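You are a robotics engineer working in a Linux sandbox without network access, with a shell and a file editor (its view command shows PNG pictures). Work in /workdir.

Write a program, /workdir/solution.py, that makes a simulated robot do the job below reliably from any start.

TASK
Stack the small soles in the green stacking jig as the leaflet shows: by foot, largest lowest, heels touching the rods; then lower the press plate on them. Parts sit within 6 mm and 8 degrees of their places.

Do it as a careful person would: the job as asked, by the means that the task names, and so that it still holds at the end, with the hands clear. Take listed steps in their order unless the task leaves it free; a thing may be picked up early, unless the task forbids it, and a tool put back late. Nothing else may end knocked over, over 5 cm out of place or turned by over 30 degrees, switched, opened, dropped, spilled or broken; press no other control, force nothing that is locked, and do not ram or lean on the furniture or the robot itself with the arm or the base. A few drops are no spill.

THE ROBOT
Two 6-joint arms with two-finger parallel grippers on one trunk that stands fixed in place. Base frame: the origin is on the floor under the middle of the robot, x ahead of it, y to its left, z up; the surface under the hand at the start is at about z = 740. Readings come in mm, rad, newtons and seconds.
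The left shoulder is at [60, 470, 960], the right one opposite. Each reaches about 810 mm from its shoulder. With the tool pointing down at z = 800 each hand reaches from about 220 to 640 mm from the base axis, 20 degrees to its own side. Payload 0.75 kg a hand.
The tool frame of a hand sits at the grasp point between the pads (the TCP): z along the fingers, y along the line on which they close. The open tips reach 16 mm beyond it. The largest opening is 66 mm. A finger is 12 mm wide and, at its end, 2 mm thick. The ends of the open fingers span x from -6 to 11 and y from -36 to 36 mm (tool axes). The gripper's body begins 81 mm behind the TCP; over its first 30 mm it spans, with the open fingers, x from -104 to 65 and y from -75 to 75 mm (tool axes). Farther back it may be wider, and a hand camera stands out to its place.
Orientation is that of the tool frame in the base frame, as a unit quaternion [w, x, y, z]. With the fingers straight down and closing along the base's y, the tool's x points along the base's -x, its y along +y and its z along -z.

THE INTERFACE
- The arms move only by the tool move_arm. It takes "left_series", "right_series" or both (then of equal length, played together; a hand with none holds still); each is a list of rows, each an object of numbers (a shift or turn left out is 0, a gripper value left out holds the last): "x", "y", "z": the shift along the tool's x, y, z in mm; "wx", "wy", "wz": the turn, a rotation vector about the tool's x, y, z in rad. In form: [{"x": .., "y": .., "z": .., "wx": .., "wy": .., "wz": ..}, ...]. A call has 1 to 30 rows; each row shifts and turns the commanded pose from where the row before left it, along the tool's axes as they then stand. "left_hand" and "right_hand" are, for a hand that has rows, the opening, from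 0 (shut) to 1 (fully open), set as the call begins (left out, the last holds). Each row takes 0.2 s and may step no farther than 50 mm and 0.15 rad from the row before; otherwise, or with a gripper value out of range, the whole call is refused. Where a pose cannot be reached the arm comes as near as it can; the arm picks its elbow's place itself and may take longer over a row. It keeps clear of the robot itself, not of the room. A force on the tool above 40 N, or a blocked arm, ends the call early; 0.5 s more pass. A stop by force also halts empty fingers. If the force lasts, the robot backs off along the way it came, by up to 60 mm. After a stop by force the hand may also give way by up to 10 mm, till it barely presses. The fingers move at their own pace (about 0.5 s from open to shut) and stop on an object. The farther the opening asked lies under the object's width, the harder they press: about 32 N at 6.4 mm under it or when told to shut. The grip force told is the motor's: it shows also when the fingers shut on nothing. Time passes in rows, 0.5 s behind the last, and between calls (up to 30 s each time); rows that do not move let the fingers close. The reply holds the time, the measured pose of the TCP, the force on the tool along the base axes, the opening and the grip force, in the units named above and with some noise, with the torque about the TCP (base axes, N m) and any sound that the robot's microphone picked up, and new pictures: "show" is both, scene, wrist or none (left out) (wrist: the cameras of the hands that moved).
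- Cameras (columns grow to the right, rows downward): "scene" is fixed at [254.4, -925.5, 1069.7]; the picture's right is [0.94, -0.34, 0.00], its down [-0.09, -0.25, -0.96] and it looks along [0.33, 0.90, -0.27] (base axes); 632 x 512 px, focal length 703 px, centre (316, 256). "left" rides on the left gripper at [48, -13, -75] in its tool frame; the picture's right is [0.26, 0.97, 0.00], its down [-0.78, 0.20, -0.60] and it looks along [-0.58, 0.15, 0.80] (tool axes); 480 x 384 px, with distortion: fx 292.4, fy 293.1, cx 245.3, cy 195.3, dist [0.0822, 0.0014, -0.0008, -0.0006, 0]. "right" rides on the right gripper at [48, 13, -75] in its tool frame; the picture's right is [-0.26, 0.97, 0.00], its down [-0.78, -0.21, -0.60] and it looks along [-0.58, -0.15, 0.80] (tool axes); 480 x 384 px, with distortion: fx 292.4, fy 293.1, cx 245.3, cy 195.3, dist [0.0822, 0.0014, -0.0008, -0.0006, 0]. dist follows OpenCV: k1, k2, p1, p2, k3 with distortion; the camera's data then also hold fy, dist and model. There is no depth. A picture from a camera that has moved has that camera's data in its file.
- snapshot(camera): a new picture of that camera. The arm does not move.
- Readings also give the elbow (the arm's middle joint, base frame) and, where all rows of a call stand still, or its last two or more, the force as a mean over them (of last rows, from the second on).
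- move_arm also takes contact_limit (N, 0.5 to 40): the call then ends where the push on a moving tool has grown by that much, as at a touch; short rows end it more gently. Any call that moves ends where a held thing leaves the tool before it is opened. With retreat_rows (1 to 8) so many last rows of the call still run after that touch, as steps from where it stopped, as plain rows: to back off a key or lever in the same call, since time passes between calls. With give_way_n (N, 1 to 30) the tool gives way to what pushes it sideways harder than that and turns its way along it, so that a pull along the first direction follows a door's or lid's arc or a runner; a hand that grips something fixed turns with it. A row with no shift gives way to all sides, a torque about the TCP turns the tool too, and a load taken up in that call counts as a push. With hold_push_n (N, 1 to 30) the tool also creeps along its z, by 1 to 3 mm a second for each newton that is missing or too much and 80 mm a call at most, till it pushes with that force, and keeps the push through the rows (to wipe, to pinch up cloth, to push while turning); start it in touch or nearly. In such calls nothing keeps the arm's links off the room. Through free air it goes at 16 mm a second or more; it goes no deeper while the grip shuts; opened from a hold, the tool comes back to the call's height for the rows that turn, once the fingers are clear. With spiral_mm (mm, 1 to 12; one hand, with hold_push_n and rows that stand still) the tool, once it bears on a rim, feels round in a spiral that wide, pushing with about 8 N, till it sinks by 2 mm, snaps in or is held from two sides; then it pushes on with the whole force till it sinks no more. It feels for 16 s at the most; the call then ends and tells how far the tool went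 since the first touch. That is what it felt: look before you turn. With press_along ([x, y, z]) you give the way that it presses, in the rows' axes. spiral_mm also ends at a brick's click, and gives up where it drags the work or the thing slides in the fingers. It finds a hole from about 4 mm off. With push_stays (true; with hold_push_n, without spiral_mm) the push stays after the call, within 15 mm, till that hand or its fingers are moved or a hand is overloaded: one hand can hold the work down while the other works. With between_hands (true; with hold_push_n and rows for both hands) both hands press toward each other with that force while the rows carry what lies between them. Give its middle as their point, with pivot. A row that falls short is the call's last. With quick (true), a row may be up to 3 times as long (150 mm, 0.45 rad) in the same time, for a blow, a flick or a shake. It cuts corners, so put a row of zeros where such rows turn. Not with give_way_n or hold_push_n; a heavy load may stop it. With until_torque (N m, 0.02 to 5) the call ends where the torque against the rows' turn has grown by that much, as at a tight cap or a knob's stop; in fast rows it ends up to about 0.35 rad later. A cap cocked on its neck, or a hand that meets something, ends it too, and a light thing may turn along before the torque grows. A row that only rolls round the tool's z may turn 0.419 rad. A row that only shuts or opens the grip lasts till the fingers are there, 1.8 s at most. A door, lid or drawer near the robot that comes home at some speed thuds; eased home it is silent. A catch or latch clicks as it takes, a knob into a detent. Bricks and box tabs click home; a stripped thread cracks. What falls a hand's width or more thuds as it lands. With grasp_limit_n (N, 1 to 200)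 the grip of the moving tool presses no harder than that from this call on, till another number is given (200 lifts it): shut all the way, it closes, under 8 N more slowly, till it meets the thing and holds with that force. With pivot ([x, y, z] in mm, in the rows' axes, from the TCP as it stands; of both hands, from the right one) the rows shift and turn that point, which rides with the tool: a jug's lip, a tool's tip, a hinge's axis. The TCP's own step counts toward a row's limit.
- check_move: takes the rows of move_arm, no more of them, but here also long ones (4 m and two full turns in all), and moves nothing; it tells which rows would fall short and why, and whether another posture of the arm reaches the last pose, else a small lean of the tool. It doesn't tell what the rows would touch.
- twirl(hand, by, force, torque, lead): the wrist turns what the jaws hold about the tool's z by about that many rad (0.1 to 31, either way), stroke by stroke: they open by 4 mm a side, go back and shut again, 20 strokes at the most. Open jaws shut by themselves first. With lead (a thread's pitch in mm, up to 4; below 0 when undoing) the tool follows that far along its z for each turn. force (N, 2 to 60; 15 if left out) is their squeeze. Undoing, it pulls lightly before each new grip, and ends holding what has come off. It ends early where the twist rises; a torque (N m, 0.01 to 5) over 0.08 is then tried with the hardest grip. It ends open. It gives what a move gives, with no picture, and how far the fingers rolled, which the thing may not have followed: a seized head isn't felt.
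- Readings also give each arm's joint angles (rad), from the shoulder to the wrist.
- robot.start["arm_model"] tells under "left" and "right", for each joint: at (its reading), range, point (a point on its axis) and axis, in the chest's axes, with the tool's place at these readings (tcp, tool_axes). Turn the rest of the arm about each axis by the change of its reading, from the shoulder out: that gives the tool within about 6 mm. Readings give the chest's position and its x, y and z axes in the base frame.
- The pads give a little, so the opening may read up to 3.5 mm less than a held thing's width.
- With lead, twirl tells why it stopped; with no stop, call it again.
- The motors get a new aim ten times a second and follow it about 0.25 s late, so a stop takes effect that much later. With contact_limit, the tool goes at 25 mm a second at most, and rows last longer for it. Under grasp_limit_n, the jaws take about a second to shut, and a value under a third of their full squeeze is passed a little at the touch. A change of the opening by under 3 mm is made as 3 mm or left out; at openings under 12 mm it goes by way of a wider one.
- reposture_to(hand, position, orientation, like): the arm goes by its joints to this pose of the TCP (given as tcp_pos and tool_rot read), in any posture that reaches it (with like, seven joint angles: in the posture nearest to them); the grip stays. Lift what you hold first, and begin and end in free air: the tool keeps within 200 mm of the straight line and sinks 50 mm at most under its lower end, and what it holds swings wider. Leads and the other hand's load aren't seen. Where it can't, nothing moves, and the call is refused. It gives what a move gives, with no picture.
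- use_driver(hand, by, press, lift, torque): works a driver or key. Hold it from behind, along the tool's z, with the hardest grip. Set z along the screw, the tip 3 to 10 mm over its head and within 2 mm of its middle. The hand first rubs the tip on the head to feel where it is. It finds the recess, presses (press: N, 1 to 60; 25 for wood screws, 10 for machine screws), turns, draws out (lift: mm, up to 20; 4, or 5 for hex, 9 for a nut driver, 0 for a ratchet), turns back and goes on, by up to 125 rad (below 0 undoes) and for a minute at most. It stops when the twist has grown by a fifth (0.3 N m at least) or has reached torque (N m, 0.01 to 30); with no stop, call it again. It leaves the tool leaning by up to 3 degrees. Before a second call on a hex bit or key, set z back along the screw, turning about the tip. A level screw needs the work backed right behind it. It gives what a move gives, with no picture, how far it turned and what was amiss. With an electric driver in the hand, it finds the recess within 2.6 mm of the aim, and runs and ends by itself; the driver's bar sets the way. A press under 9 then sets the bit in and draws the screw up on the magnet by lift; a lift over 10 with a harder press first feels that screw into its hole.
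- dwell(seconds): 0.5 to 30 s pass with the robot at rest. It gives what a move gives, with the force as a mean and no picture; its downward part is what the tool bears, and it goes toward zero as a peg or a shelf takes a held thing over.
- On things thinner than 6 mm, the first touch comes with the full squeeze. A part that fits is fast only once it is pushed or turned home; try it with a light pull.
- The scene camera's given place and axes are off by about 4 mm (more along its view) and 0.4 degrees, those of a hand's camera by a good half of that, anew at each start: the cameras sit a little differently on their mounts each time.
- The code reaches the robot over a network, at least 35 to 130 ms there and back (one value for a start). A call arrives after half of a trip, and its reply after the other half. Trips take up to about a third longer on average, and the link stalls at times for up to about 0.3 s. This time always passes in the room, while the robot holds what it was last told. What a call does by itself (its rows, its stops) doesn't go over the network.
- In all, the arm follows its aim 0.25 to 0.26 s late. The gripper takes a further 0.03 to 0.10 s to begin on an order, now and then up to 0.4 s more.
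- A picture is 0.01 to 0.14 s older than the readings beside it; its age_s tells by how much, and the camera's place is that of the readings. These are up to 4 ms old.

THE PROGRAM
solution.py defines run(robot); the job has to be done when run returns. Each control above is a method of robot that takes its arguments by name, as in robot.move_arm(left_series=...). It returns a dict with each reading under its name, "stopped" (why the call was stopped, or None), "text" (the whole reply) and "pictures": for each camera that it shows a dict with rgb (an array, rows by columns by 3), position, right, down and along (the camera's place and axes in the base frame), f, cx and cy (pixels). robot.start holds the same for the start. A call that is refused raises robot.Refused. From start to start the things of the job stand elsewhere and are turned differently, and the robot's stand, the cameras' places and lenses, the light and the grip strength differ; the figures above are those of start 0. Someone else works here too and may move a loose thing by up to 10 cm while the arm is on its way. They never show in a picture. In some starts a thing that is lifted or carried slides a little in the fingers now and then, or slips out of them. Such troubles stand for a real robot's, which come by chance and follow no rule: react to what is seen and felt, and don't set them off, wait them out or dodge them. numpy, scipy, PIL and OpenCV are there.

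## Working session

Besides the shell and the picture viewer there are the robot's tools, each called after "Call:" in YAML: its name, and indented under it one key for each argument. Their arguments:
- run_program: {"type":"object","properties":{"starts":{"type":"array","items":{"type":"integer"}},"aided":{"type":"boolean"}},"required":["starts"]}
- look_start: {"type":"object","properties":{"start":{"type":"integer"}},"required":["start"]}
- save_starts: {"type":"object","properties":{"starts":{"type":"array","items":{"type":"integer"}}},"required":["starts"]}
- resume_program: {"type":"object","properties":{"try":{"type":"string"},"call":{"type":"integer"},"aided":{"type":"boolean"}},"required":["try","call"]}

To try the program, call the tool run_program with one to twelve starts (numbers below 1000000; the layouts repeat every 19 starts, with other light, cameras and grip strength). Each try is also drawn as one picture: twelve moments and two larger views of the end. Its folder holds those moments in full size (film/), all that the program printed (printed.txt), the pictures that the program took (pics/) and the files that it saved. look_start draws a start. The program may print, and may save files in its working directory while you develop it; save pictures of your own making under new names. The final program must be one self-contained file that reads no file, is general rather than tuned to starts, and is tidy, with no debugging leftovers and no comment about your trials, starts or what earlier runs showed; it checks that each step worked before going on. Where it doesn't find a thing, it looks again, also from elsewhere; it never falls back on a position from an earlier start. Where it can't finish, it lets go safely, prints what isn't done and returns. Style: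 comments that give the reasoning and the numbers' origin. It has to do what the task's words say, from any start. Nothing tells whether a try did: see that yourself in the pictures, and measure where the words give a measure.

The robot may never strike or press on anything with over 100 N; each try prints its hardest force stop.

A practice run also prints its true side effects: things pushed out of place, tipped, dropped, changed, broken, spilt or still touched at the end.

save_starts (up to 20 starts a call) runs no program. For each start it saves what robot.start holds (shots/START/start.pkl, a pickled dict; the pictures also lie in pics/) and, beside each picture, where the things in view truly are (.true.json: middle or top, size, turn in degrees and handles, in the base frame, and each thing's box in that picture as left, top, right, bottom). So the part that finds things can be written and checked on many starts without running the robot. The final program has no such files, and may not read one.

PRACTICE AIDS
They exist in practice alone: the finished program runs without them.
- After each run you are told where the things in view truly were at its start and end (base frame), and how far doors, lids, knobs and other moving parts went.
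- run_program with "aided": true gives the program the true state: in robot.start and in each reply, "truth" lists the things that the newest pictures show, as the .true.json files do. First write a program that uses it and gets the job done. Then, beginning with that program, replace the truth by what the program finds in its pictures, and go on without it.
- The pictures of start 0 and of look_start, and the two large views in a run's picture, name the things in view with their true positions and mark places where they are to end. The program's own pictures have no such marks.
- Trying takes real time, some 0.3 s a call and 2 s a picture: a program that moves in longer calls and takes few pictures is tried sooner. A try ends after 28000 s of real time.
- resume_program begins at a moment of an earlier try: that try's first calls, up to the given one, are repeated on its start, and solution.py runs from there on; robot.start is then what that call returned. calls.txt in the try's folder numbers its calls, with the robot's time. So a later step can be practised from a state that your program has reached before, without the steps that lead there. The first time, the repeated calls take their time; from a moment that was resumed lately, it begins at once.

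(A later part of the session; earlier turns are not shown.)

View /workdir/v/a.png

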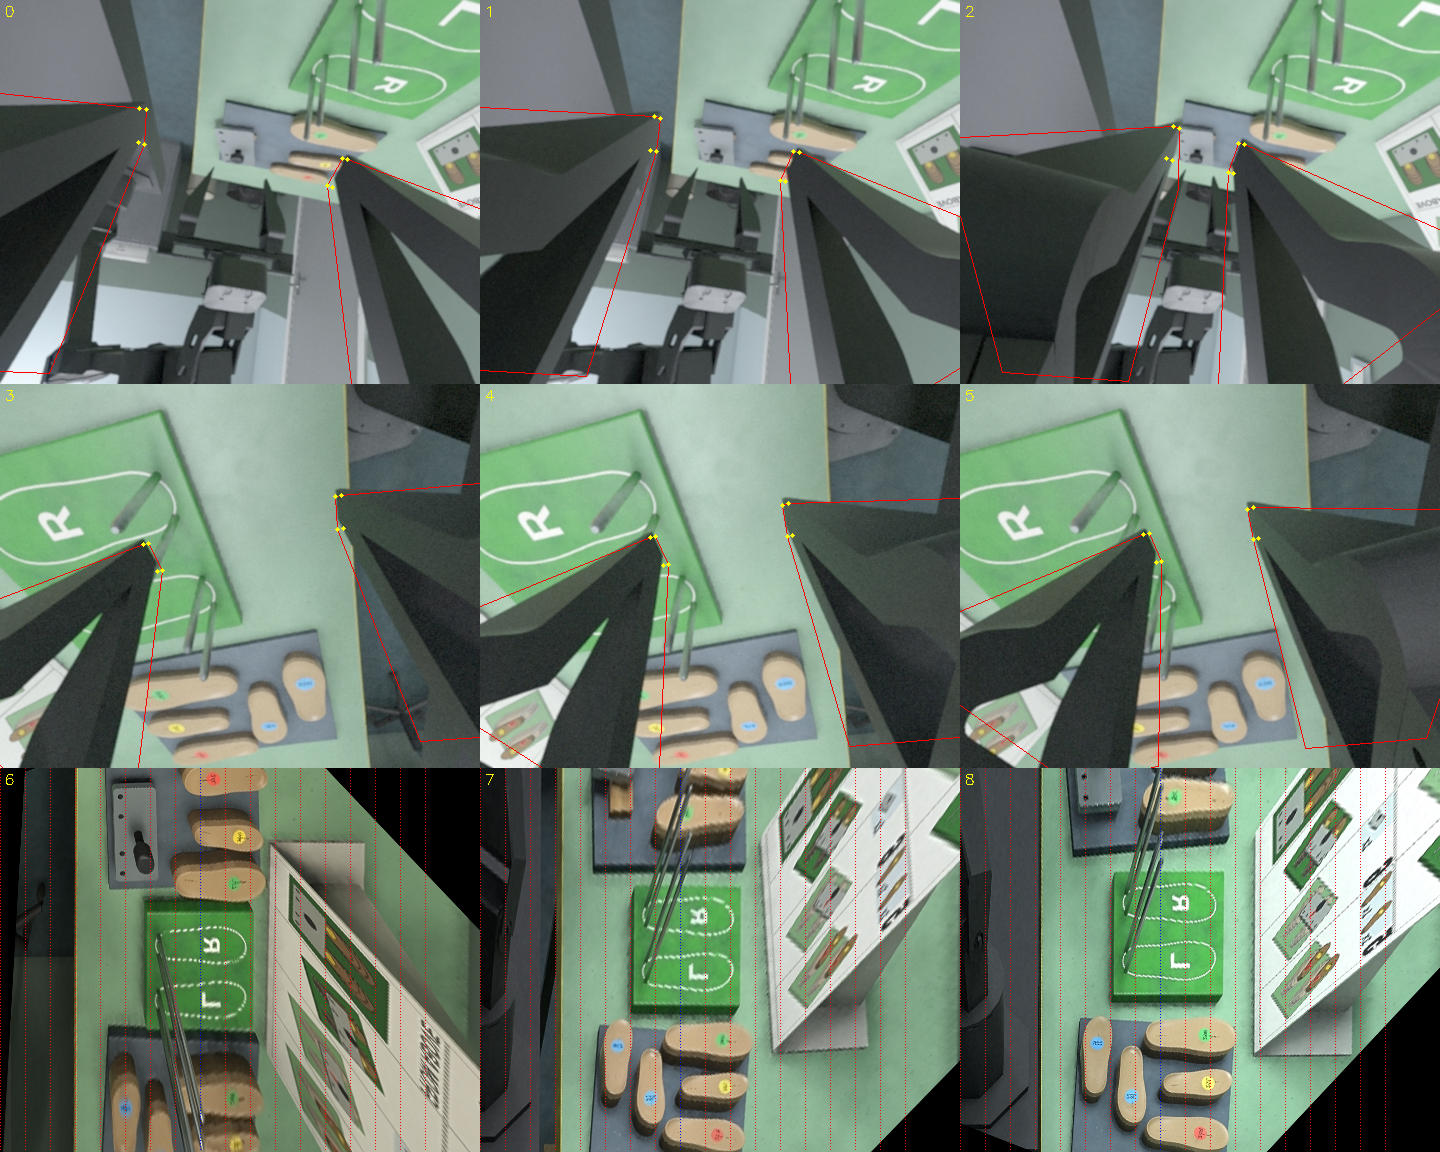

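```bash
cd /workdir && ls -la . src dev runs v | head -120
```

```text
.:
total 64
drwxr-xr-x  9 agent agent  4096 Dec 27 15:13 .
drwxr-xr-x 22 root  root   4096 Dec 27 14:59 ..
drwxr-xr-x  2 agent agent  4096 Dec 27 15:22 dev
drwxr-xr-x  2 agent agent  4096 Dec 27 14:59 pics
drwxr-xr-x  7 agent agent  4096 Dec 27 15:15 runs
drwxr-xr-x 21 agent agent  4096 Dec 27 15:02 shots
-rw-r--r--  1 agent agent 21892 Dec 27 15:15 solution.py
drwxr-xr-x  2 agent agent  4096 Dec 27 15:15 src
drwxr-xr-x  3 agent agent  4096 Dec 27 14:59 start0
drwxr-xr-x  2 agent agent  4096 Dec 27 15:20 v

dev:
total 216
drwxr-xr-x 2 agent agent  4096 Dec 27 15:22 .
drwxr-xr-x 9 agent agent  4096 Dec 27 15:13 ..
-rw-r--r-- 1 agent agent 66540 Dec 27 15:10 armdata.pkl
-rw-r--r-- 1 agent agent   877 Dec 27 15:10 armerr.py
-rw-r--r-- 1 agent agent  2211 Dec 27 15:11 armfit.py
-rw-r--r-- 1 agent agent  1838 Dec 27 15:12 armfit2.py
-rw-r--r-- 1 agent agent  2604 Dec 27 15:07 base.py
-rw-r--r-- 1 agent agent  1474 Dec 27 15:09 cam.py
-rw-r--r-- 1 agent agent  1918 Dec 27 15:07 collect1.py
-rw-r--r-- 1 agent agent  1086 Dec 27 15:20 common.py
-rw-r--r-- 1 agent agent  2362 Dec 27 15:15 exp_close.py
-rw-r--r-- 1 agent agent  1254 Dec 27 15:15 exp_close_run.py
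-rw-r--r-- 1 agent agent 16639 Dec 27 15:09 jig0.pkl
-rw-r--r-- 1 agent agent 16639 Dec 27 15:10 jig1.pkl
-rw-r--r-- 1 agent agent 16639 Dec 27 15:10 jig2.pkl
-rw-r--r-- 1 agent agent 17473 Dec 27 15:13 jig3.pkl
-rw-r--r-- 1 agent agent  5338 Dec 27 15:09 jigba.py
-rw-r--r-- 1 agent agent  2202 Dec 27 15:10 jigba2.py
-rw-r--r-- 1 agent agent  1624 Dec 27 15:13 jigba3.py
-rw-r--r-- 1 agent agent   658 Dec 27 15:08 sheet.py
-rw-r--r-- 1 agent agent  2458 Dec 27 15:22 solefit.py

runs:
total 28
drwxr-xr-x 7 agent agent 4096 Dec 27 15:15 .
drwxr-xr-x 9 agent agent 4096 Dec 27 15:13 ..
drwxr-xr-x 3 agent agent 4096 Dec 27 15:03 002_start8
drwxr-xr-x 4 agent agent 4096 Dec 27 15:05 003_start0
drwxr-xr-x 4 agent agent 4096 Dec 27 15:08 004_start12
drwxr-xr-x 4 agent agent 4096 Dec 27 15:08 004_start7
drwxr-xr-x 4 agent agent 4096 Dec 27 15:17 005_start7

src:
total 28
drwxr-xr-x 2 agent agent 4096 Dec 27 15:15 .
drwxr-xr-x 9 agent agent 4096 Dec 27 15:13 ..
-rw-r--r-- 1 agent agent 7398 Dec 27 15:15 a_core.py
-rw-r--r-- 1 agent agent 3093 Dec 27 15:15 b_jig.py
-rw-r--r-- 1 agent agent 7785 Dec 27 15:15 c_arm.py

v:
total 16852
drwxr-xr-x 2 agent agent    4096 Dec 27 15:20 .
drwxr-xr-x 9 agent agent    4096 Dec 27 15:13 ..
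-rw-r--r-- 1 agent agent 2545434 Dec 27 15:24 a.png
-rw-r--r-- 1 agent agent 2044154 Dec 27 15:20 b.png
-rw-r--r-- 1 agent agent 1132370 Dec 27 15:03 leaf.png
-rw-r--r-- 1 agent agent 2697225 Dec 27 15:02 scenes0.png
-rw-r--r-- 1 agent agent 2710111 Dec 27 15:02 scenes12.png
-rw-r--r-- 1 agent agent  470636 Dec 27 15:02 scenes18.png
-rw-r--r-- 1 agent agent 2646729 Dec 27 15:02 scenes6.png
-rw-r--r-- 1 agent agent 2981895 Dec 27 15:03 wr.png
```

```bash
cd /workdir && cat src/a_core.py src/b_jig.py
```

```text
import cv2
import numpy as np
from scipy.interpolate import CubicSpline
from scipy.ndimage import gaussian_filter1d
from scipy.optimize import least_squares

# ---------------------------------------------------------------- poses

DEG = np.pi / 180
X, Y, Z = np.eye(3)


def rot(vector):
    return cv2.Rodrigues(np.asarray(vector, float))[0]


def rotvec(matrix):
    return cv2.Rodrigues(np.ascontiguousarray(matrix[:3, :3]))[0].ravel()


def pose(rotation=np.eye(3), position=(0, 0, 0)):
    result = np.eye(4)
    result[:3, :3], result[:3, 3] = rotation, position
    return result


def inv(p):
    return pose(p[:3, :3].T, -p[:3, :3].T @ p[:3, 3])


def twist(six):
    """Pose from a rotation vector and a shift."""
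    return pose(rot(six[:3]), six[3:])


def untwist(p):
    return np.r_[rotvec(p), p[:3, 3]]


def apply(p, points):
    return points @ p[:3, :3].T + p[:3, 3]


def shifted(p, by):
    return pose(p[:3, :3], p[:3, 3] + by)


def flat_pose(x, y, z, yaw):
    return pose(rot(yaw * Z), (x, y, z))


def yaw_of(p):
    return np.arctan2(p[1, 0], p[0, 0])


def tilt_of(p):
    return np.arccos(np.clip(p[2, 2], -1, 1))


def wrap(angle):
    return (angle + np.pi) % (2 * np.pi) - np.pi


def unit(vectors):
    return vectors / (np.linalg.norm(vectors, axis=-1, keepdims=True) + 1e-9)


def nearest_rotation(matrix):
    u, _, vt = np.linalg.svd(matrix)
    return u @ vt


class Loop:
    """A closed, smooth, anticlockwise curve through knots, sampled evenly."""

    def __init__(self, knots, count):
        knots = np.array(knots + knots[:1], float)
        spline = CubicSpline(np.arange(len(knots)), knots, bc_type="periodic")
        fine = np.linspace(0, len(knots) - 1, 1000)
        length = np.r_[0, np.cumsum(np.linalg.norm(np.diff(spline(fine), axis=0), axis=1))]
        at = np.interp(np.arange(count) * length[-1] / count, length, fine)
        self.points = np.c_[spline(at), np.zeros(count)]
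        self.outward = np.cross(unit(np.c_[spline(at, 1), np.zeros(count)]), Z)


# ---------------------------------------------------------------- pictures


class View:
    """One picture with its lens. `pose` is the camera's pose in the jig's frame."""

    def __init__(self, picture):
        self.rgb = np.asarray(picture["rgb"])
        self.image = self.rgb.astype(np.float32)
        self.focal = np.array([picture["f"], picture.get("fy", picture["f"])])
        self.centre = np.array([picture["cx"], picture["cy"]])
        self.dist = np.array(picture.get("dist", np.zeros(5)), float)
        axes = np.column_stack([picture["right"], picture["down"], picture["along"]])
        self.read = pose(nearest_rotation(axes), picture["position"])
        self.pose = self.read
        self.usable = np.zeros(self.rgb.shape[:2], bool)
        self.usable[3:-3, 3:-3] = True

    def project(self, points):
        local = (points - self.pose[:3, 3]) @ self.pose[:3, :3]
        depth = np.maximum(local[..., 2], 1e-3)
        x, y = np.clip(local[..., 0] / depth, -9, 9), np.clip(local[..., 1] / depth, -9, 9)
        k1, k2, p1, p2, k3 = self.dist
        r = x * x + y * y
        gain = 1 + r * (k1 + r * (k2 + r * k3))
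        bent = np.stack([x * gain + 2 * p1 * x * y + p2 * (r + 2 * x * x),
                         y * gain + 2 * p2 * x * y + p1 * (r + 2 * y * y)], -1)
        return bent * self.focal + self.centre

    def on_plane(self, pixels, height):
        """Where the pixels' rays meet the level plane at that height."""
        matrix = np.r_[np.c_[np.diag(self.focal), self.centre], [Z]]
        plain = cv2.undistortPoints(np.reshape(pixels, (-1, 1, 2)).astype(float), matrix, self.dist)[:, 0]
        rays = np.c_[plain, np.ones(len(plain))] @ self.pose[:3, :3].T
        return self.pose[:3, 3] + rays * ((height - self.pose[2, 3]) / np.minimum(rays[:, 2], -1e-3))[:, None]

    def sample(self, image, pixels):
        pixels = np.clip(pixels, -1e4, 1e4).astype(np.float32)
        return cv2.remap(image, pixels[..., 0], pixels[..., 1], cv2.INTER_LINEAR)

    def sees(self, pixels):
        rows, columns = self.usable.shape
        at = np.clip(np.round(pixels), 0, (columns - 1, rows - 1)).astype(int)
        return self.usable[at[..., 1], at[..., 0]]

    def from_above(self, image, corner, size, step):
        """`image` redrawn on the level plane through `corner`; columns run along x, rows along y."""
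        x, y = np.meshgrid(np.arange(0, size[0], step), np.arange(0, size[1], step))
        return self.sample(image, self.project(np.stack([x, y, 0 * x], -1) + corner))

    def across(self, points, tangents, reach, image):
        """Profiles of `image` across a curve, in half pixels: pixels, normals, offsets, values."""
        pixels = self.project(points)
        along = unit(self.project(points + 0.5 * tangents) - pixels)
        normals = np.c_[along[:, 1], -along[:, 0]]
        offsets = np.arange(-reach, reach + 0.01, 0.5)
        return pixels, normals, offsets, self.sample(image, pixels[:, None] + offsets[:, None] * normals[:, None])


def peaks(offsets, scores, width):
    """Sub-pixel place and height of the best score within `width` of the middle, for each row."""
    best = np.where(np.abs(offsets) <= width, scores, -np.inf).argmax(1)
    rows = np.arange(len(scores))
    before, top, after = scores[rows, best - 1], scores[rows, best], scores[rows, best + 1]
    shift = np.clip((before - after) / (2 * np.minimum(before - 2 * top + after, -1e-6)), -1, 1)
    return offsets[best] + 0.5 * shift, np.where((top >= before) & (top >= after), top, 0)


class Fit:
    """The pose at which a model's edges lie best on those in some views.

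    `match(view, pose, width)` gives model points, the pixels found for them within `width`,
    the edges' normals and weights (0 where nothing was found). `spread` is the prior's sigma
    (3 turns, 3 shifts) in the frame `pivot`, which is the model's own unless given.
    """

    def __init__(self, match, views, start, spread, widths, pivot=None):
        pivot = start if pivot is None else pivot
        rest = inv(pivot) @ start
        prior = np.diag(1 / np.square(spread))
        nudges = np.diag([1e-4] * 3 + [1e-2] * 3)
        six = np.zeros(6)
        for width in widths:
            found = [match(view, pivot @ twist(six) @ rest, width) for view in views]
            weights = np.concatenate([f[3] for f in found])

            def misses(at):
                placed = pivot @ twist(at) @ rest
                return np.concatenate([((view.project(apply(placed, points)) - pixels) * normals).sum(1)
                                       for view, (points, pixels, normals, _) in zip(views, found)])

            for _ in range(3):
                miss = misses(six)
                slopes = np.column_stack([(misses(six + n) - miss) / n.sum() for n in nudges])
                robust = weights / (1 + (miss / (0.35 * width)) ** 2) ** 2
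                self.information = slopes.T @ (robust[:, None] * slopes)
                six -= np.linalg.solve(self.information + prior, slopes.T @ (robust * miss) + prior @ six)
        self.pose = pivot @ twist(six) @ rest
        self.miss = misses(six)
        self.hits = (weights > 0) & (np.abs(self.miss) < 1)
        self.count = int(self.hits.sum())
        self.share = self.count / max(len(weights), 1)
        self.sigma = np.sqrt(np.diag(np.linalg.inv(self.information + prior)))


# ---------------------------------------------------------------- the jig

# The jig's frame: origin in the middle of its top face, x from heels to toes, y to the left.
# Sizes of the jig, the soles and the plate were measured from hand-camera pictures.
JIG_HEIGHT = 754.0            # of the top face above the floor: the 740 mm table and a 14 mm base
TABLE = -14.0
JIG_HALF = np.array([105.0, 115.0])
STACK_Y = 53.8
ROD_RADIUS, ROD_TOP = 4.0, 98.0
RODS = np.array([[-81.9, y, 0] for y in (72.7, 34.8, -34.8, -72.7)])
# The white line printed round the left stack's place, from the heel on.
PRINTED = Loop([(-87.7, -1.0), (-81.5, -16.6), (-70.8, -24.0), (-58.0, -27.1), (-32.9, -28.3), (-15.4, -28.9),
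                (6.9, -32.2), (34.8, -35.2), (59.4, -32.8), (76.8, -26.0), (85.7, -14.9), (87.1, -1.7),
                (83.0, 10.0), (72.9, 22.2), (56.9, 30.8), (33.0, 35.1), (5.5, 33.2), (-12.6, 30.9),
                (-43.4, 28.6), (-60.7, 27.4), (-72.9, 23.6), (-83.1, 15.0)], 120)
MIRROR = np.array([1.0, -1, 1])
LINE_POINTS = np.r_[PRINTED.points + STACK_Y * Y, (PRINTED.points + STACK_Y * Y) * MIRROR]
LINE_TANGENTS = np.cross(Z, np.r_[PRINTED.outward, PRINTED.outward * MIRROR])


def whiteness(view):
    """Green has little red and blue, so the lesser of the two shows the white print best."""
    return np.minimum(view.image[..., 0], view.image[..., 2])


def match_lines(view, jig, width):
    pixels, normals, offsets, values = view.across(apply(jig, LINE_POINTS), LINE_TANGENTS @ jig[:3, :3].T,
                                                   width + 3, whiteness(view))
    ridge = gaussian_filter1d(values, 1.8, axis=1) - gaussian_filter1d(values, 6, axis=1)
    offset, height = peaks(offsets, ridge, width)
    found = pixels + offset[:, None] * normals
    seen = view.sees(pixels) & view.sees(found)
    return LINE_POINTS[seen], found[seen], normals[seen], 4.0 * (height[seen] > 3)


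def spot_jig(view, level, middle, span, yaws):
    """Rough pose of the jig: where the printed lines best cover thin white lines on green."""
    step = 2.0
    white, image = whiteness(view), cv2.blur(view.image, (9, 9))
    green = image[..., 1] > 1.2 * np.maximum(image[..., 0], image[..., 2])
    ridge = cv2.GaussianBlur(white, (0, 0), 0.8) - cv2.GaussianBlur(white, (0, 0), 2.5)
    lines = ((ridge > 0.05 * image[..., 1]) & green & view.usable).astype(np.float32)
    corner = np.r_[np.subtract(middle, span) - 130, level]
    plan = view.from_above(cv2.dilate(lines, np.ones((2, 2))), corner, np.multiply(span, 2) + 260, step)
    plan = cv2.GaussianBlur(plan, (0, 0), 1.5) - cv2.GaussianBlur(plan, (0, 0), 6)
    best = (-np.inf, None)
    for yaw in yaws:
        template = np.zeros((130, 130), np.float32)
        cells = np.round(LINE_POINTS @ rot(yaw * Z).T / step + 65).astype(int)
        template[cells[:, 1], cells[:, 0]] = 1
        _, score, _, cell = cv2.minMaxLoc(cv2.matchTemplate(plan, template, cv2.TM_CCORR))
        if score > best[0]:
            best = (score, flat_pose(*(corner[:2] + step * (np.array(cell) + 65)), level, yaw))
    return best[1]
```

```bash
cd /workdir && cat src/c_arm.py dev/exp_close.py dev/common.py dev/solefit.py dev/sheet.py
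```

```text
# ---------------------------------------------------------------- arms

# Link lengths and shoulder places from robot.start["arm_model"].
UPPER_ARM, FOREARM, HAND = 305.9, 300.0, 199.7
ELBOW_OFFSET = 0.196          # the elbow's reading when the arm is straight
WRIST_TO_TOOL = np.array([[0.0, 0, 1], [0, 1, 0], [-1, 0, 0]])
DOWN = np.diag([-1.0, 1, -1])  # fingers down, camera on the -x side, looking toward +x
ROW_KEYS = ("x", "y", "z", "wx", "wy", "wz")
# Sigmas of what the calibration finds: the base's turn and shift, the offsets of joints 2 to 6,
# and the camera's tilt and shift on its mount (the task gives 2 to 6 degrees and about 2 mm).
ERROR_SPREAD = np.array([0.6 * DEG, 0.6 * DEG, 6 * DEG, 30, 30, 5] + [0.7 * DEG] * 2 + [3 * DEG] * 3
                        + [0.25 * DEG] * 2 + [2.0] * 3)


class Arm:
    """One arm. Poses are true ones in the jig's frame unless they are called read or command."""

    def __init__(self, robot, side):
        self.robot, self.side = robot, side
        self.sign = 1 if side == "left" else -1
        self.shoulder = np.array([60.0, 470 * self.sign, 960])
        self.reply = robot.start
        self.command = self.read()
        model = robot.start["arm_model"][side]
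        at_start = pose(nearest_rotation(np.transpose(model["tool_axes"])), self.command[:3, 3])
        self.mount = inv(at_start) @ View(robot.start["pictures"][side]).read
        self.base = np.eye(4)
        self.errors = np.zeros(len(ERROR_SPREAD))
        self.sightings = []

    # -- kinematics, in the base frame and with the right arm's signs for both

    def forward(self, q):
        turret = rot(q[0] * Z)
        forearm = turret @ rot((q[1] + q[2] - np.pi / 2) * Y)
        hand = forearm @ rot(q[3] * X) @ rot(q[4] * Y) @ rot(q[5] * X)
        upper = turret @ rot((q[1] + ELBOW_OFFSET) * Y)
        return pose(hand @ WRIST_TO_TOOL,
                    self.shoulder + UPPER_ARM * upper[:, 2] + FOREARM * forearm[:, 0] + HAND * hand[:, 0])

    def inverse(self, tool):
        """Joint angles (elbow up) and the wrist's distance from the shoulder."""
        wrist = tool[:3, 3] - HAND * tool[:3, 2] - self.shoulder
        stretch = np.linalg.norm(wrist)
        bend = np.arccos(np.clip((stretch ** 2 - UPPER_ARM ** 2 - FOREARM ** 2) / (2 * UPPER_ARM * FOREARM), -1, 1))
        lift = np.arcsin(wrist[2] / stretch) + np.arctan2(FOREARM * np.sin(bend), UPPER_ARM + FOREARM * np.cos(bend))
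        heading = np.arctan2(wrist[1], wrist[0])
        m = (rot(heading * Z) @ rot((bend - lift) * Y)).T @ tool[:3, :3] @ WRIST_TO_TOOL.T
        return np.array([heading, np.pi / 2 - lift - ELBOW_OFFSET, bend + ELBOW_OFFSET, np.arctan2(m[1, 0], -m[2, 0]),
                         np.arccos(np.clip(m[0, 0], -1, 1)), np.arctan2(m[0, 1], m[0, 2])]), stretch

    # -- calibration

    def base_pose(self, errors):
        about = pose(position=self.shoulder)
        return self.base @ about @ twist(errors[:6]) @ inv(about)

    def true_pose(self, q, errors):
        return self.base_pose(errors) @ self.forward(q + np.r_[0, errors[6:11]])

    def camera_mount(self, errors=None):
        errors = self.errors if errors is None else errors
        return twist(np.r_[errors[11:13], 0, errors[13:]]) @ self.mount

    def joints_for(self, tool):
        """The readings at which the tool truly is at this pose, and the wrist's distance."""
        q, stretch = self.inverse(inv(self.base_pose(self.errors)) @ tool)
        q -= np.r_[0, self.errors[6:11]]
        bend = max(q[2] - ELBOW_OFFSET, 0)
        return q, max(stretch, np.sqrt(UPPER_ARM ** 2 + FOREARM ** 2 + 2 * UPPER_ARM * FOREARM * np.cos(bend)))

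    def locate(self, view):
        view.pose = self.true_pose(view.joints, self.errors) @ self.camera_mount()

    def calibrate(self, view, camera, information):
        """Adds one measured camera pose and refits the arm's errors to all of them."""
        # The model itself is good to about 0.3 mm and 0.05 degrees; no view may count for more.
        floor = np.diag([0.05 * DEG] * 3 + [0.3] * 3) ** 2
        covariance = np.linalg.inv(information + np.diag([1.0] * 3 + [1e-6] * 3)) + floor
        self.sightings.append((view.joints, inv(camera), np.linalg.cholesky(np.linalg.inv(covariance)).T))

        def misses(scaled):
            errors = scaled * ERROR_SPREAD
            mount = self.camera_mount(errors)
            return np.concatenate([scaled] + [weight @ untwist(seen @ self.true_pose(q, errors) @ mount)
                                              for q, seen, weight in self.sightings])

        best = least_squares(misses, self.errors / ERROR_SPREAD, loss="soft_l1", f_scale=2, max_nfev=8)
        self.errors = best.x * ERROR_SPREAD
        self.locate(view)

    # -- readings

    def read(self):
        w, *xyz = self.reply[self.side + "_tool_rot"]
        turn = 2 * np.arctan2(np.linalg.norm(xyz), w) * unit(np.array(xyz))
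        return pose(rot(turn), self.reply[self.side + "_tcp_pos"])

    def tool(self):
        return self.true_pose(self.inverse(self.read())[0], self.errors)

    def opening(self):
        return self.reply[self.side + "_opening"]

    def view_of(self, picture):
        view = View(picture)
        view.joints = self.inverse(view.read @ inv(self.mount))[0]
        view.arm, view.opening = self, self.opening()
        self.locate(view)
        return view

    def look(self):
        return self.view_of(self.robot.snapshot(camera=self.side)["pictures"][self.side])

    # -- motion

    def steps(self, start, end, pace):
        """Read poses from start to end. The wrist, whose reach is a ball, keeps to a straight line
        over the table and the TCP's height changes evenly; the joints choose the way round."""
        (qa, _), (qb, _) = self.inverse(start), self.inverse(end)
        wrists = [p[:3, 3] - HAND * p[:3, 2] for p in (start, end)]
        count = max(1, int(np.linalg.norm(end[:3, 3] - start[:3, 3]) / pace))
        while True:
            poses = [start]
            for t in np.arange(1, count) / count:
                rotation = self.forward(qa + t * (qb - qa))[:3, :3]
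                position = (1 - t) * wrists[0] + t * wrists[1] + HAND * rotation[:, 2]
                position[2] = (1 - t) * start[2, 3] + t * end[2, 3]
                poses.append(pose(rotation, position))
            poses.append(end)
            rows = np.array([untwist(inv(a) @ b) for a, b in zip(poses, poses[1:])])
            excess = max(np.linalg.norm(rows[:, :3], axis=1).max() / 0.14,
                         np.linalg.norm(rows[:, 3:], axis=1).max() / pace)
            if excess <= 1:
                return poses[1:]
            count = max(count + 1, int(count * excess))

    def play(self, commands, **options):
        """Plays commanded poses, one a row. Gives the reason if the robot stopped early."""
        for first in range(0, len(commands), 30):
            part = [self.command] + commands[first:first + 30]
            rows = [dict(zip(ROW_KEYS, map(float, np.roll(untwist(inv(a) @ b), 3)))) for a, b in zip(part, part[1:])]
            self.reply = self.robot.move_arm(**{self.side + "_series": rows}, **options)
            self.command = self.read() if self.reply["stopped"] else part[-1]
            if self.reply["stopped"]:
                return self.reply["stopped"]
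        return None

    def go(self, *targets, pace=35, **options):
        commands = [self.command]
        for target in targets:
            commands += self.steps(commands[-1], self.forward(self.joints_for(target)[0]), pace)
        return self.play(commands[1:] + commands[-1:], **options)

    def grip(self, opening, **options):
        return self.play([self.command] * 3, **{self.side + "_hand": float(np.clip(opening / 66, 0, 1))}, **options)

import pickle
def tl(p,yaw=0,pitch=0,roll=0): return pose(rot(yaw*DEG*Z)@DOWN@rot(pitch*DEG*Y)@rot(roll*DEG*X),p)
def darkmask(v):
    dark=(cv2.GaussianBlur(v.rgb.max(2),(0,0),1)<0.42*np.percentile(v.rgb.max(2),80)).astype(np.uint8)
    dark=cv2.morphologyEx(dark,cv2.MORPH_OPEN,np.ones((9,9),np.uint8))
    v.usable&=cv2.dilate(dark,np.ones((9,9),np.uint8))==0
def aim(a,target,dist,yaw,lean,az):
    R=rot(lean*DEG*np.array([np.sin(az),-np.cos(az),0]))@tl([0,0,0],yaw)[:3,:3]
    M=a.camera_mount(); ray=R@M[:3,:3]@unit(np.array([0,-.3,1]))
    return pose(R,target-dist*ray-R@M[:3,3])
def safe(a,T,zmin):
    q,d=a.joints_for(T)
    pts=apply(T,np.array([[x,y,zz] for x in(-104,65) for y in(-75,75) for zz in(-81,-150)]+[[0,0,16]]))
    near=(abs(pts[:,1])<300)
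    return d<592 and abs(q[5])<2.9 and .3<q[4]<2.1 and not np.any(near&(pts[:,0]>120+(pts[:,2]+14)*.5)) and pts[:,2].min()>zmin and d>260
def hop(a,T):
    cur=a.tool()
    if abs(a.joints_for(T)[0][5]-a.joints_for(cur)[0][5])>1.0:
        mid=[-150,(cur[1,3]+T[1,3])/2+60*a.sign,220]
        r=a.go(pose(cur[:3,:3],mid),pose(T[:3,:3],mid),T)
    else: r=a.go(T)
    if r: print('STOP',r)
    a.play([a.command]*2)
def calib(a,rng,n=6):
    k=0
    while k<n:
        T=aim(a,np.r_[rng.uniform(-20,20,2),0],rng.uniform(260,340),rng.uniform(-50,50)+180*(k>=n//2),rng.uniform(0,35),-a.sign*.8+rng.uniform(-1,1))
        if not safe(a,T,130): continue
        hop(a,T); v=a.look(); darkmask(v); k+=1
        J=spot_jig(v,0,(0,0),(50,50),np.arange(-8,9,2)*DEG)
        f=Fit(match_lines,[v],J,[.1]*3+[20]*3,(10,8,6,4,3,2,2),pivot=v.pose)
        cam=inv(f.pose)@v.pose; e=untwist(inv(v.pose)@cam)
        print(a.side,f.count,round(f.share,2),np.round(e[:3]/DEG,2),np.round(e[3:],1))
        if f.share>.6: a.calibrate(v,cam,f.information)
def setup(robot):
    tr={t['name']:t for t in robot.start['truth']}
    j=np.array(tr['stacking jig']['centre'][:2]+[754.])
    A={h:Arm(robot,h) for h in ('left','right')}
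    rng=np.random.default_rng(2)
    for a in A.values():
        a.base=pose(position=-j); a.park=tl(np.array([280,420*a.sign,1020])-j); a.go(a.park)
    for a in A.values():
        calib(a,rng); hop(a,a.park)
    return tr,j,A,rng
def keep(v): return dict(rgb=v.rgb,focal=v.focal,centre=v.centre,dist=v.dist,pose=v.pose,side=v.arm.side,opening=v.opening,mount=v.arm.camera_mount())
import sys,pickle; sys.path.insert(0,'/workdir/dev')
from sheet import *
import glob
for f in sorted(glob.glob('/workdir/src/[a-y]_*.py')): exec(compile(open(f).read(),f,'exec'))
np.set_printoptions(precision=2,suppress=True,linewidth=170)
def mkview(d):
    P=d['pose']; v=View(dict(rgb=d['rgb'],f=d['focal'][0],fy=d['focal'][1],cx=d['centre'][0],cy=d['centre'][1],dist=d['dist'],right=P[:3,0],down=P[:3,1],along=P[:3,2],position=P[:3,3]))
    v.d=d; v.side=d.get('side'); v.opening=d.get('opening'); v.mount=d.get('mount'); return v
def darkmask(v):
    dark=(cv2.GaussianBlur(v.rgb.max(2),(0,0),1)<0.3*np.percentile(v.rgb.max(2),80)).astype(np.uint8)
    dark=cv2.morphologyEx(dark,cv2.MORPH_OPEN,np.ones((9,9),np.uint8))
    v.usable&=cv2.dilate(dark,np.ones((9,9),np.uint8))==0
def draw(v,sets,scale=2,crop=None):
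    im=cv2.resize(v.rgb,None,fx=scale,fy=scale,interpolation=cv2.INTER_CUBIC)
    for uv,col in sets:
        for p in uv:
            if abs(p).max()<5000: cv2.circle(im,tuple(np.round(((p+.5)*scale-.5)*8).astype(int).tolist()),8,col,-1,cv2.LINE_AA,3)
    return im
exec(open('/workdir/dev/common.py').read())
tr,j,log=pickle.load(open('/workdir/runs/005_start7/log.pkl','rb'))
LEN=dict(green=168.6,red=155.4,blue=142.2,yellow=129.)
base=(PRINTED.points-3*PRINTED.outward-[-.15,0,0]); print(np.ptp(base,axis=0)); base/=np.ptp(base[:,0])
N=len(base); corr=np.zeros(N); zc=np.zeros(N)
def model(col,foot):
    P=base*LEN[col]+PRINTED.outward*corr[:,None]+Z*(18+zc[:,None]); n=PRINTED.outward
    if foot=='right': P=P*MIRROR; n=n*MIRROR
    return P,n
def matcher(P,n):
    def match(v,T,w):
        f=v.image[...,0]-.5*v.image[...,1]
        px,nn,off,val=v.across(apply(T,P),np.cross(Z,n)@T[:3,:3].T,w+3,f)
        s=np.sign(((v.project(apply(T,P+.5*n))-px)*nn).sum(1))
        o,h=peaks(off,-s[:,None]*gaussian_filter1d(val,1.5,axis=1,order=1),w)
        q=px+o[:,None]*nn; ok=v.sees(px)&v.sees(q); v.last=(ok,h,s)
        return P[ok],q[ok],nn[ok],2.*(h[ok]>1.5)
    return match
rows=[]
for name in ['green-dot right sole','yellow-dot left sole','red-dot right sole','blue-dot right sole','green-dot left sole']:
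    col=name.split('-')[0]; foot=name.split()[1]; P,n=model(col,foot); m=matcher(P,n)
    V=[mkview(d) for k,d in log if k==name]; [darkmask(v) for v in V]
    c=np.array(tr[name]['centre'])-j; T=flat_pose(c[0],c[1],-5,(tr[name]['yaw']+90)*DEG)
    f=Fit(m,V,T,[.1,.1,.1,10,10,10],(6,4,3,2,2)); e=untwist(inv(T)@f.pose)
    print(name,f.count,round(f.share,2),e[:3]/DEG,e[3:],np.std(f.miss[f.hits]))
    for v in V:
        g=Fit(m,[v],f.pose,[.1,.1,.1,10,10,10],(3,2,2)); e=untwist(inv(f.pose)@g.pose)
        if name.startswith('green-dot r'): print('    ',g.count,round(g.share,2),e[:3]/DEG,e[3:])
        Pm,q,nn,w=m(v,f.pose,3); ok,h,s=v.last; idx=np.where(ok)[0]
        W=apply(f.pose,Pm); ray=v.pose[:3,3]-W; nw=n[idx]@f.pose[:3,:3].T
        al=np.arctan2((ray*nw).sum(1),ray[:,2]); d=np.cos(al)[:,None]*nw-np.sin(al)[:,None]*Z
        sc=((v.project(W+d)-v.project(W))*nn).sum(1); off=((q-v.project(W))*nn).sum(1)/sc
        rows+= [(i,a,o,LEN[col]) for i,a,o,ww in zip(idx,al,off,w) if ww>0]
R=np.array(rows)
for a in range(-60,60,10):
    k=(R[:,1]>a*DEG)&(R[:,1]<(a+10)*DEG)
    if k.sum()>5: print(a+5,k.sum(),np.percentile(R[k,2],[16,50,84]))
for i in range(0,N,6):
    k=(abs(R[:,0]-i)<=2)&(abs(R[:,2])<1.5); A=np.c_[np.cos(R[k,1]),-np.sin(R[k,1])]
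    print(i,np.round(base[i,:2]*168.6),np.linalg.lstsq(A,R[k,2],rcond=None)[0],[round(np.median(R[k&(R[:,3]==L),2]),2) for L in LEN.values()])
import numpy as np, cv2
def sheet(ims,path,cols=4,scale=1.0,labels=None):
    ims=[cv2.resize(i,None,fx=scale,fy=scale,interpolation=cv2.INTER_AREA if scale<1 else cv2.INTER_CUBIC) if scale!=1 else i.copy() for i in ims]
    h=max(i.shape[0] for i in ims); w=max(i.shape[1] for i in ims)
    rows=(len(ims)+cols-1)//cols
    W=np.zeros((rows*h,cols*w,3),np.uint8)
    for k,i in enumerate(ims):
        if i.ndim==2: i=np.dstack([i]*3)
        i=np.ascontiguousarray(i)
        cv2.putText(i,str(labels[k] if labels else k),(4,16),0,.5,(255,255,0),1)
        W[k//cols*h:k//cols*h+i.shape[0],k%cols*w:k%cols*w+i.shape[1]]=i
    cv2.imwrite(path,W[...,::-1])
```

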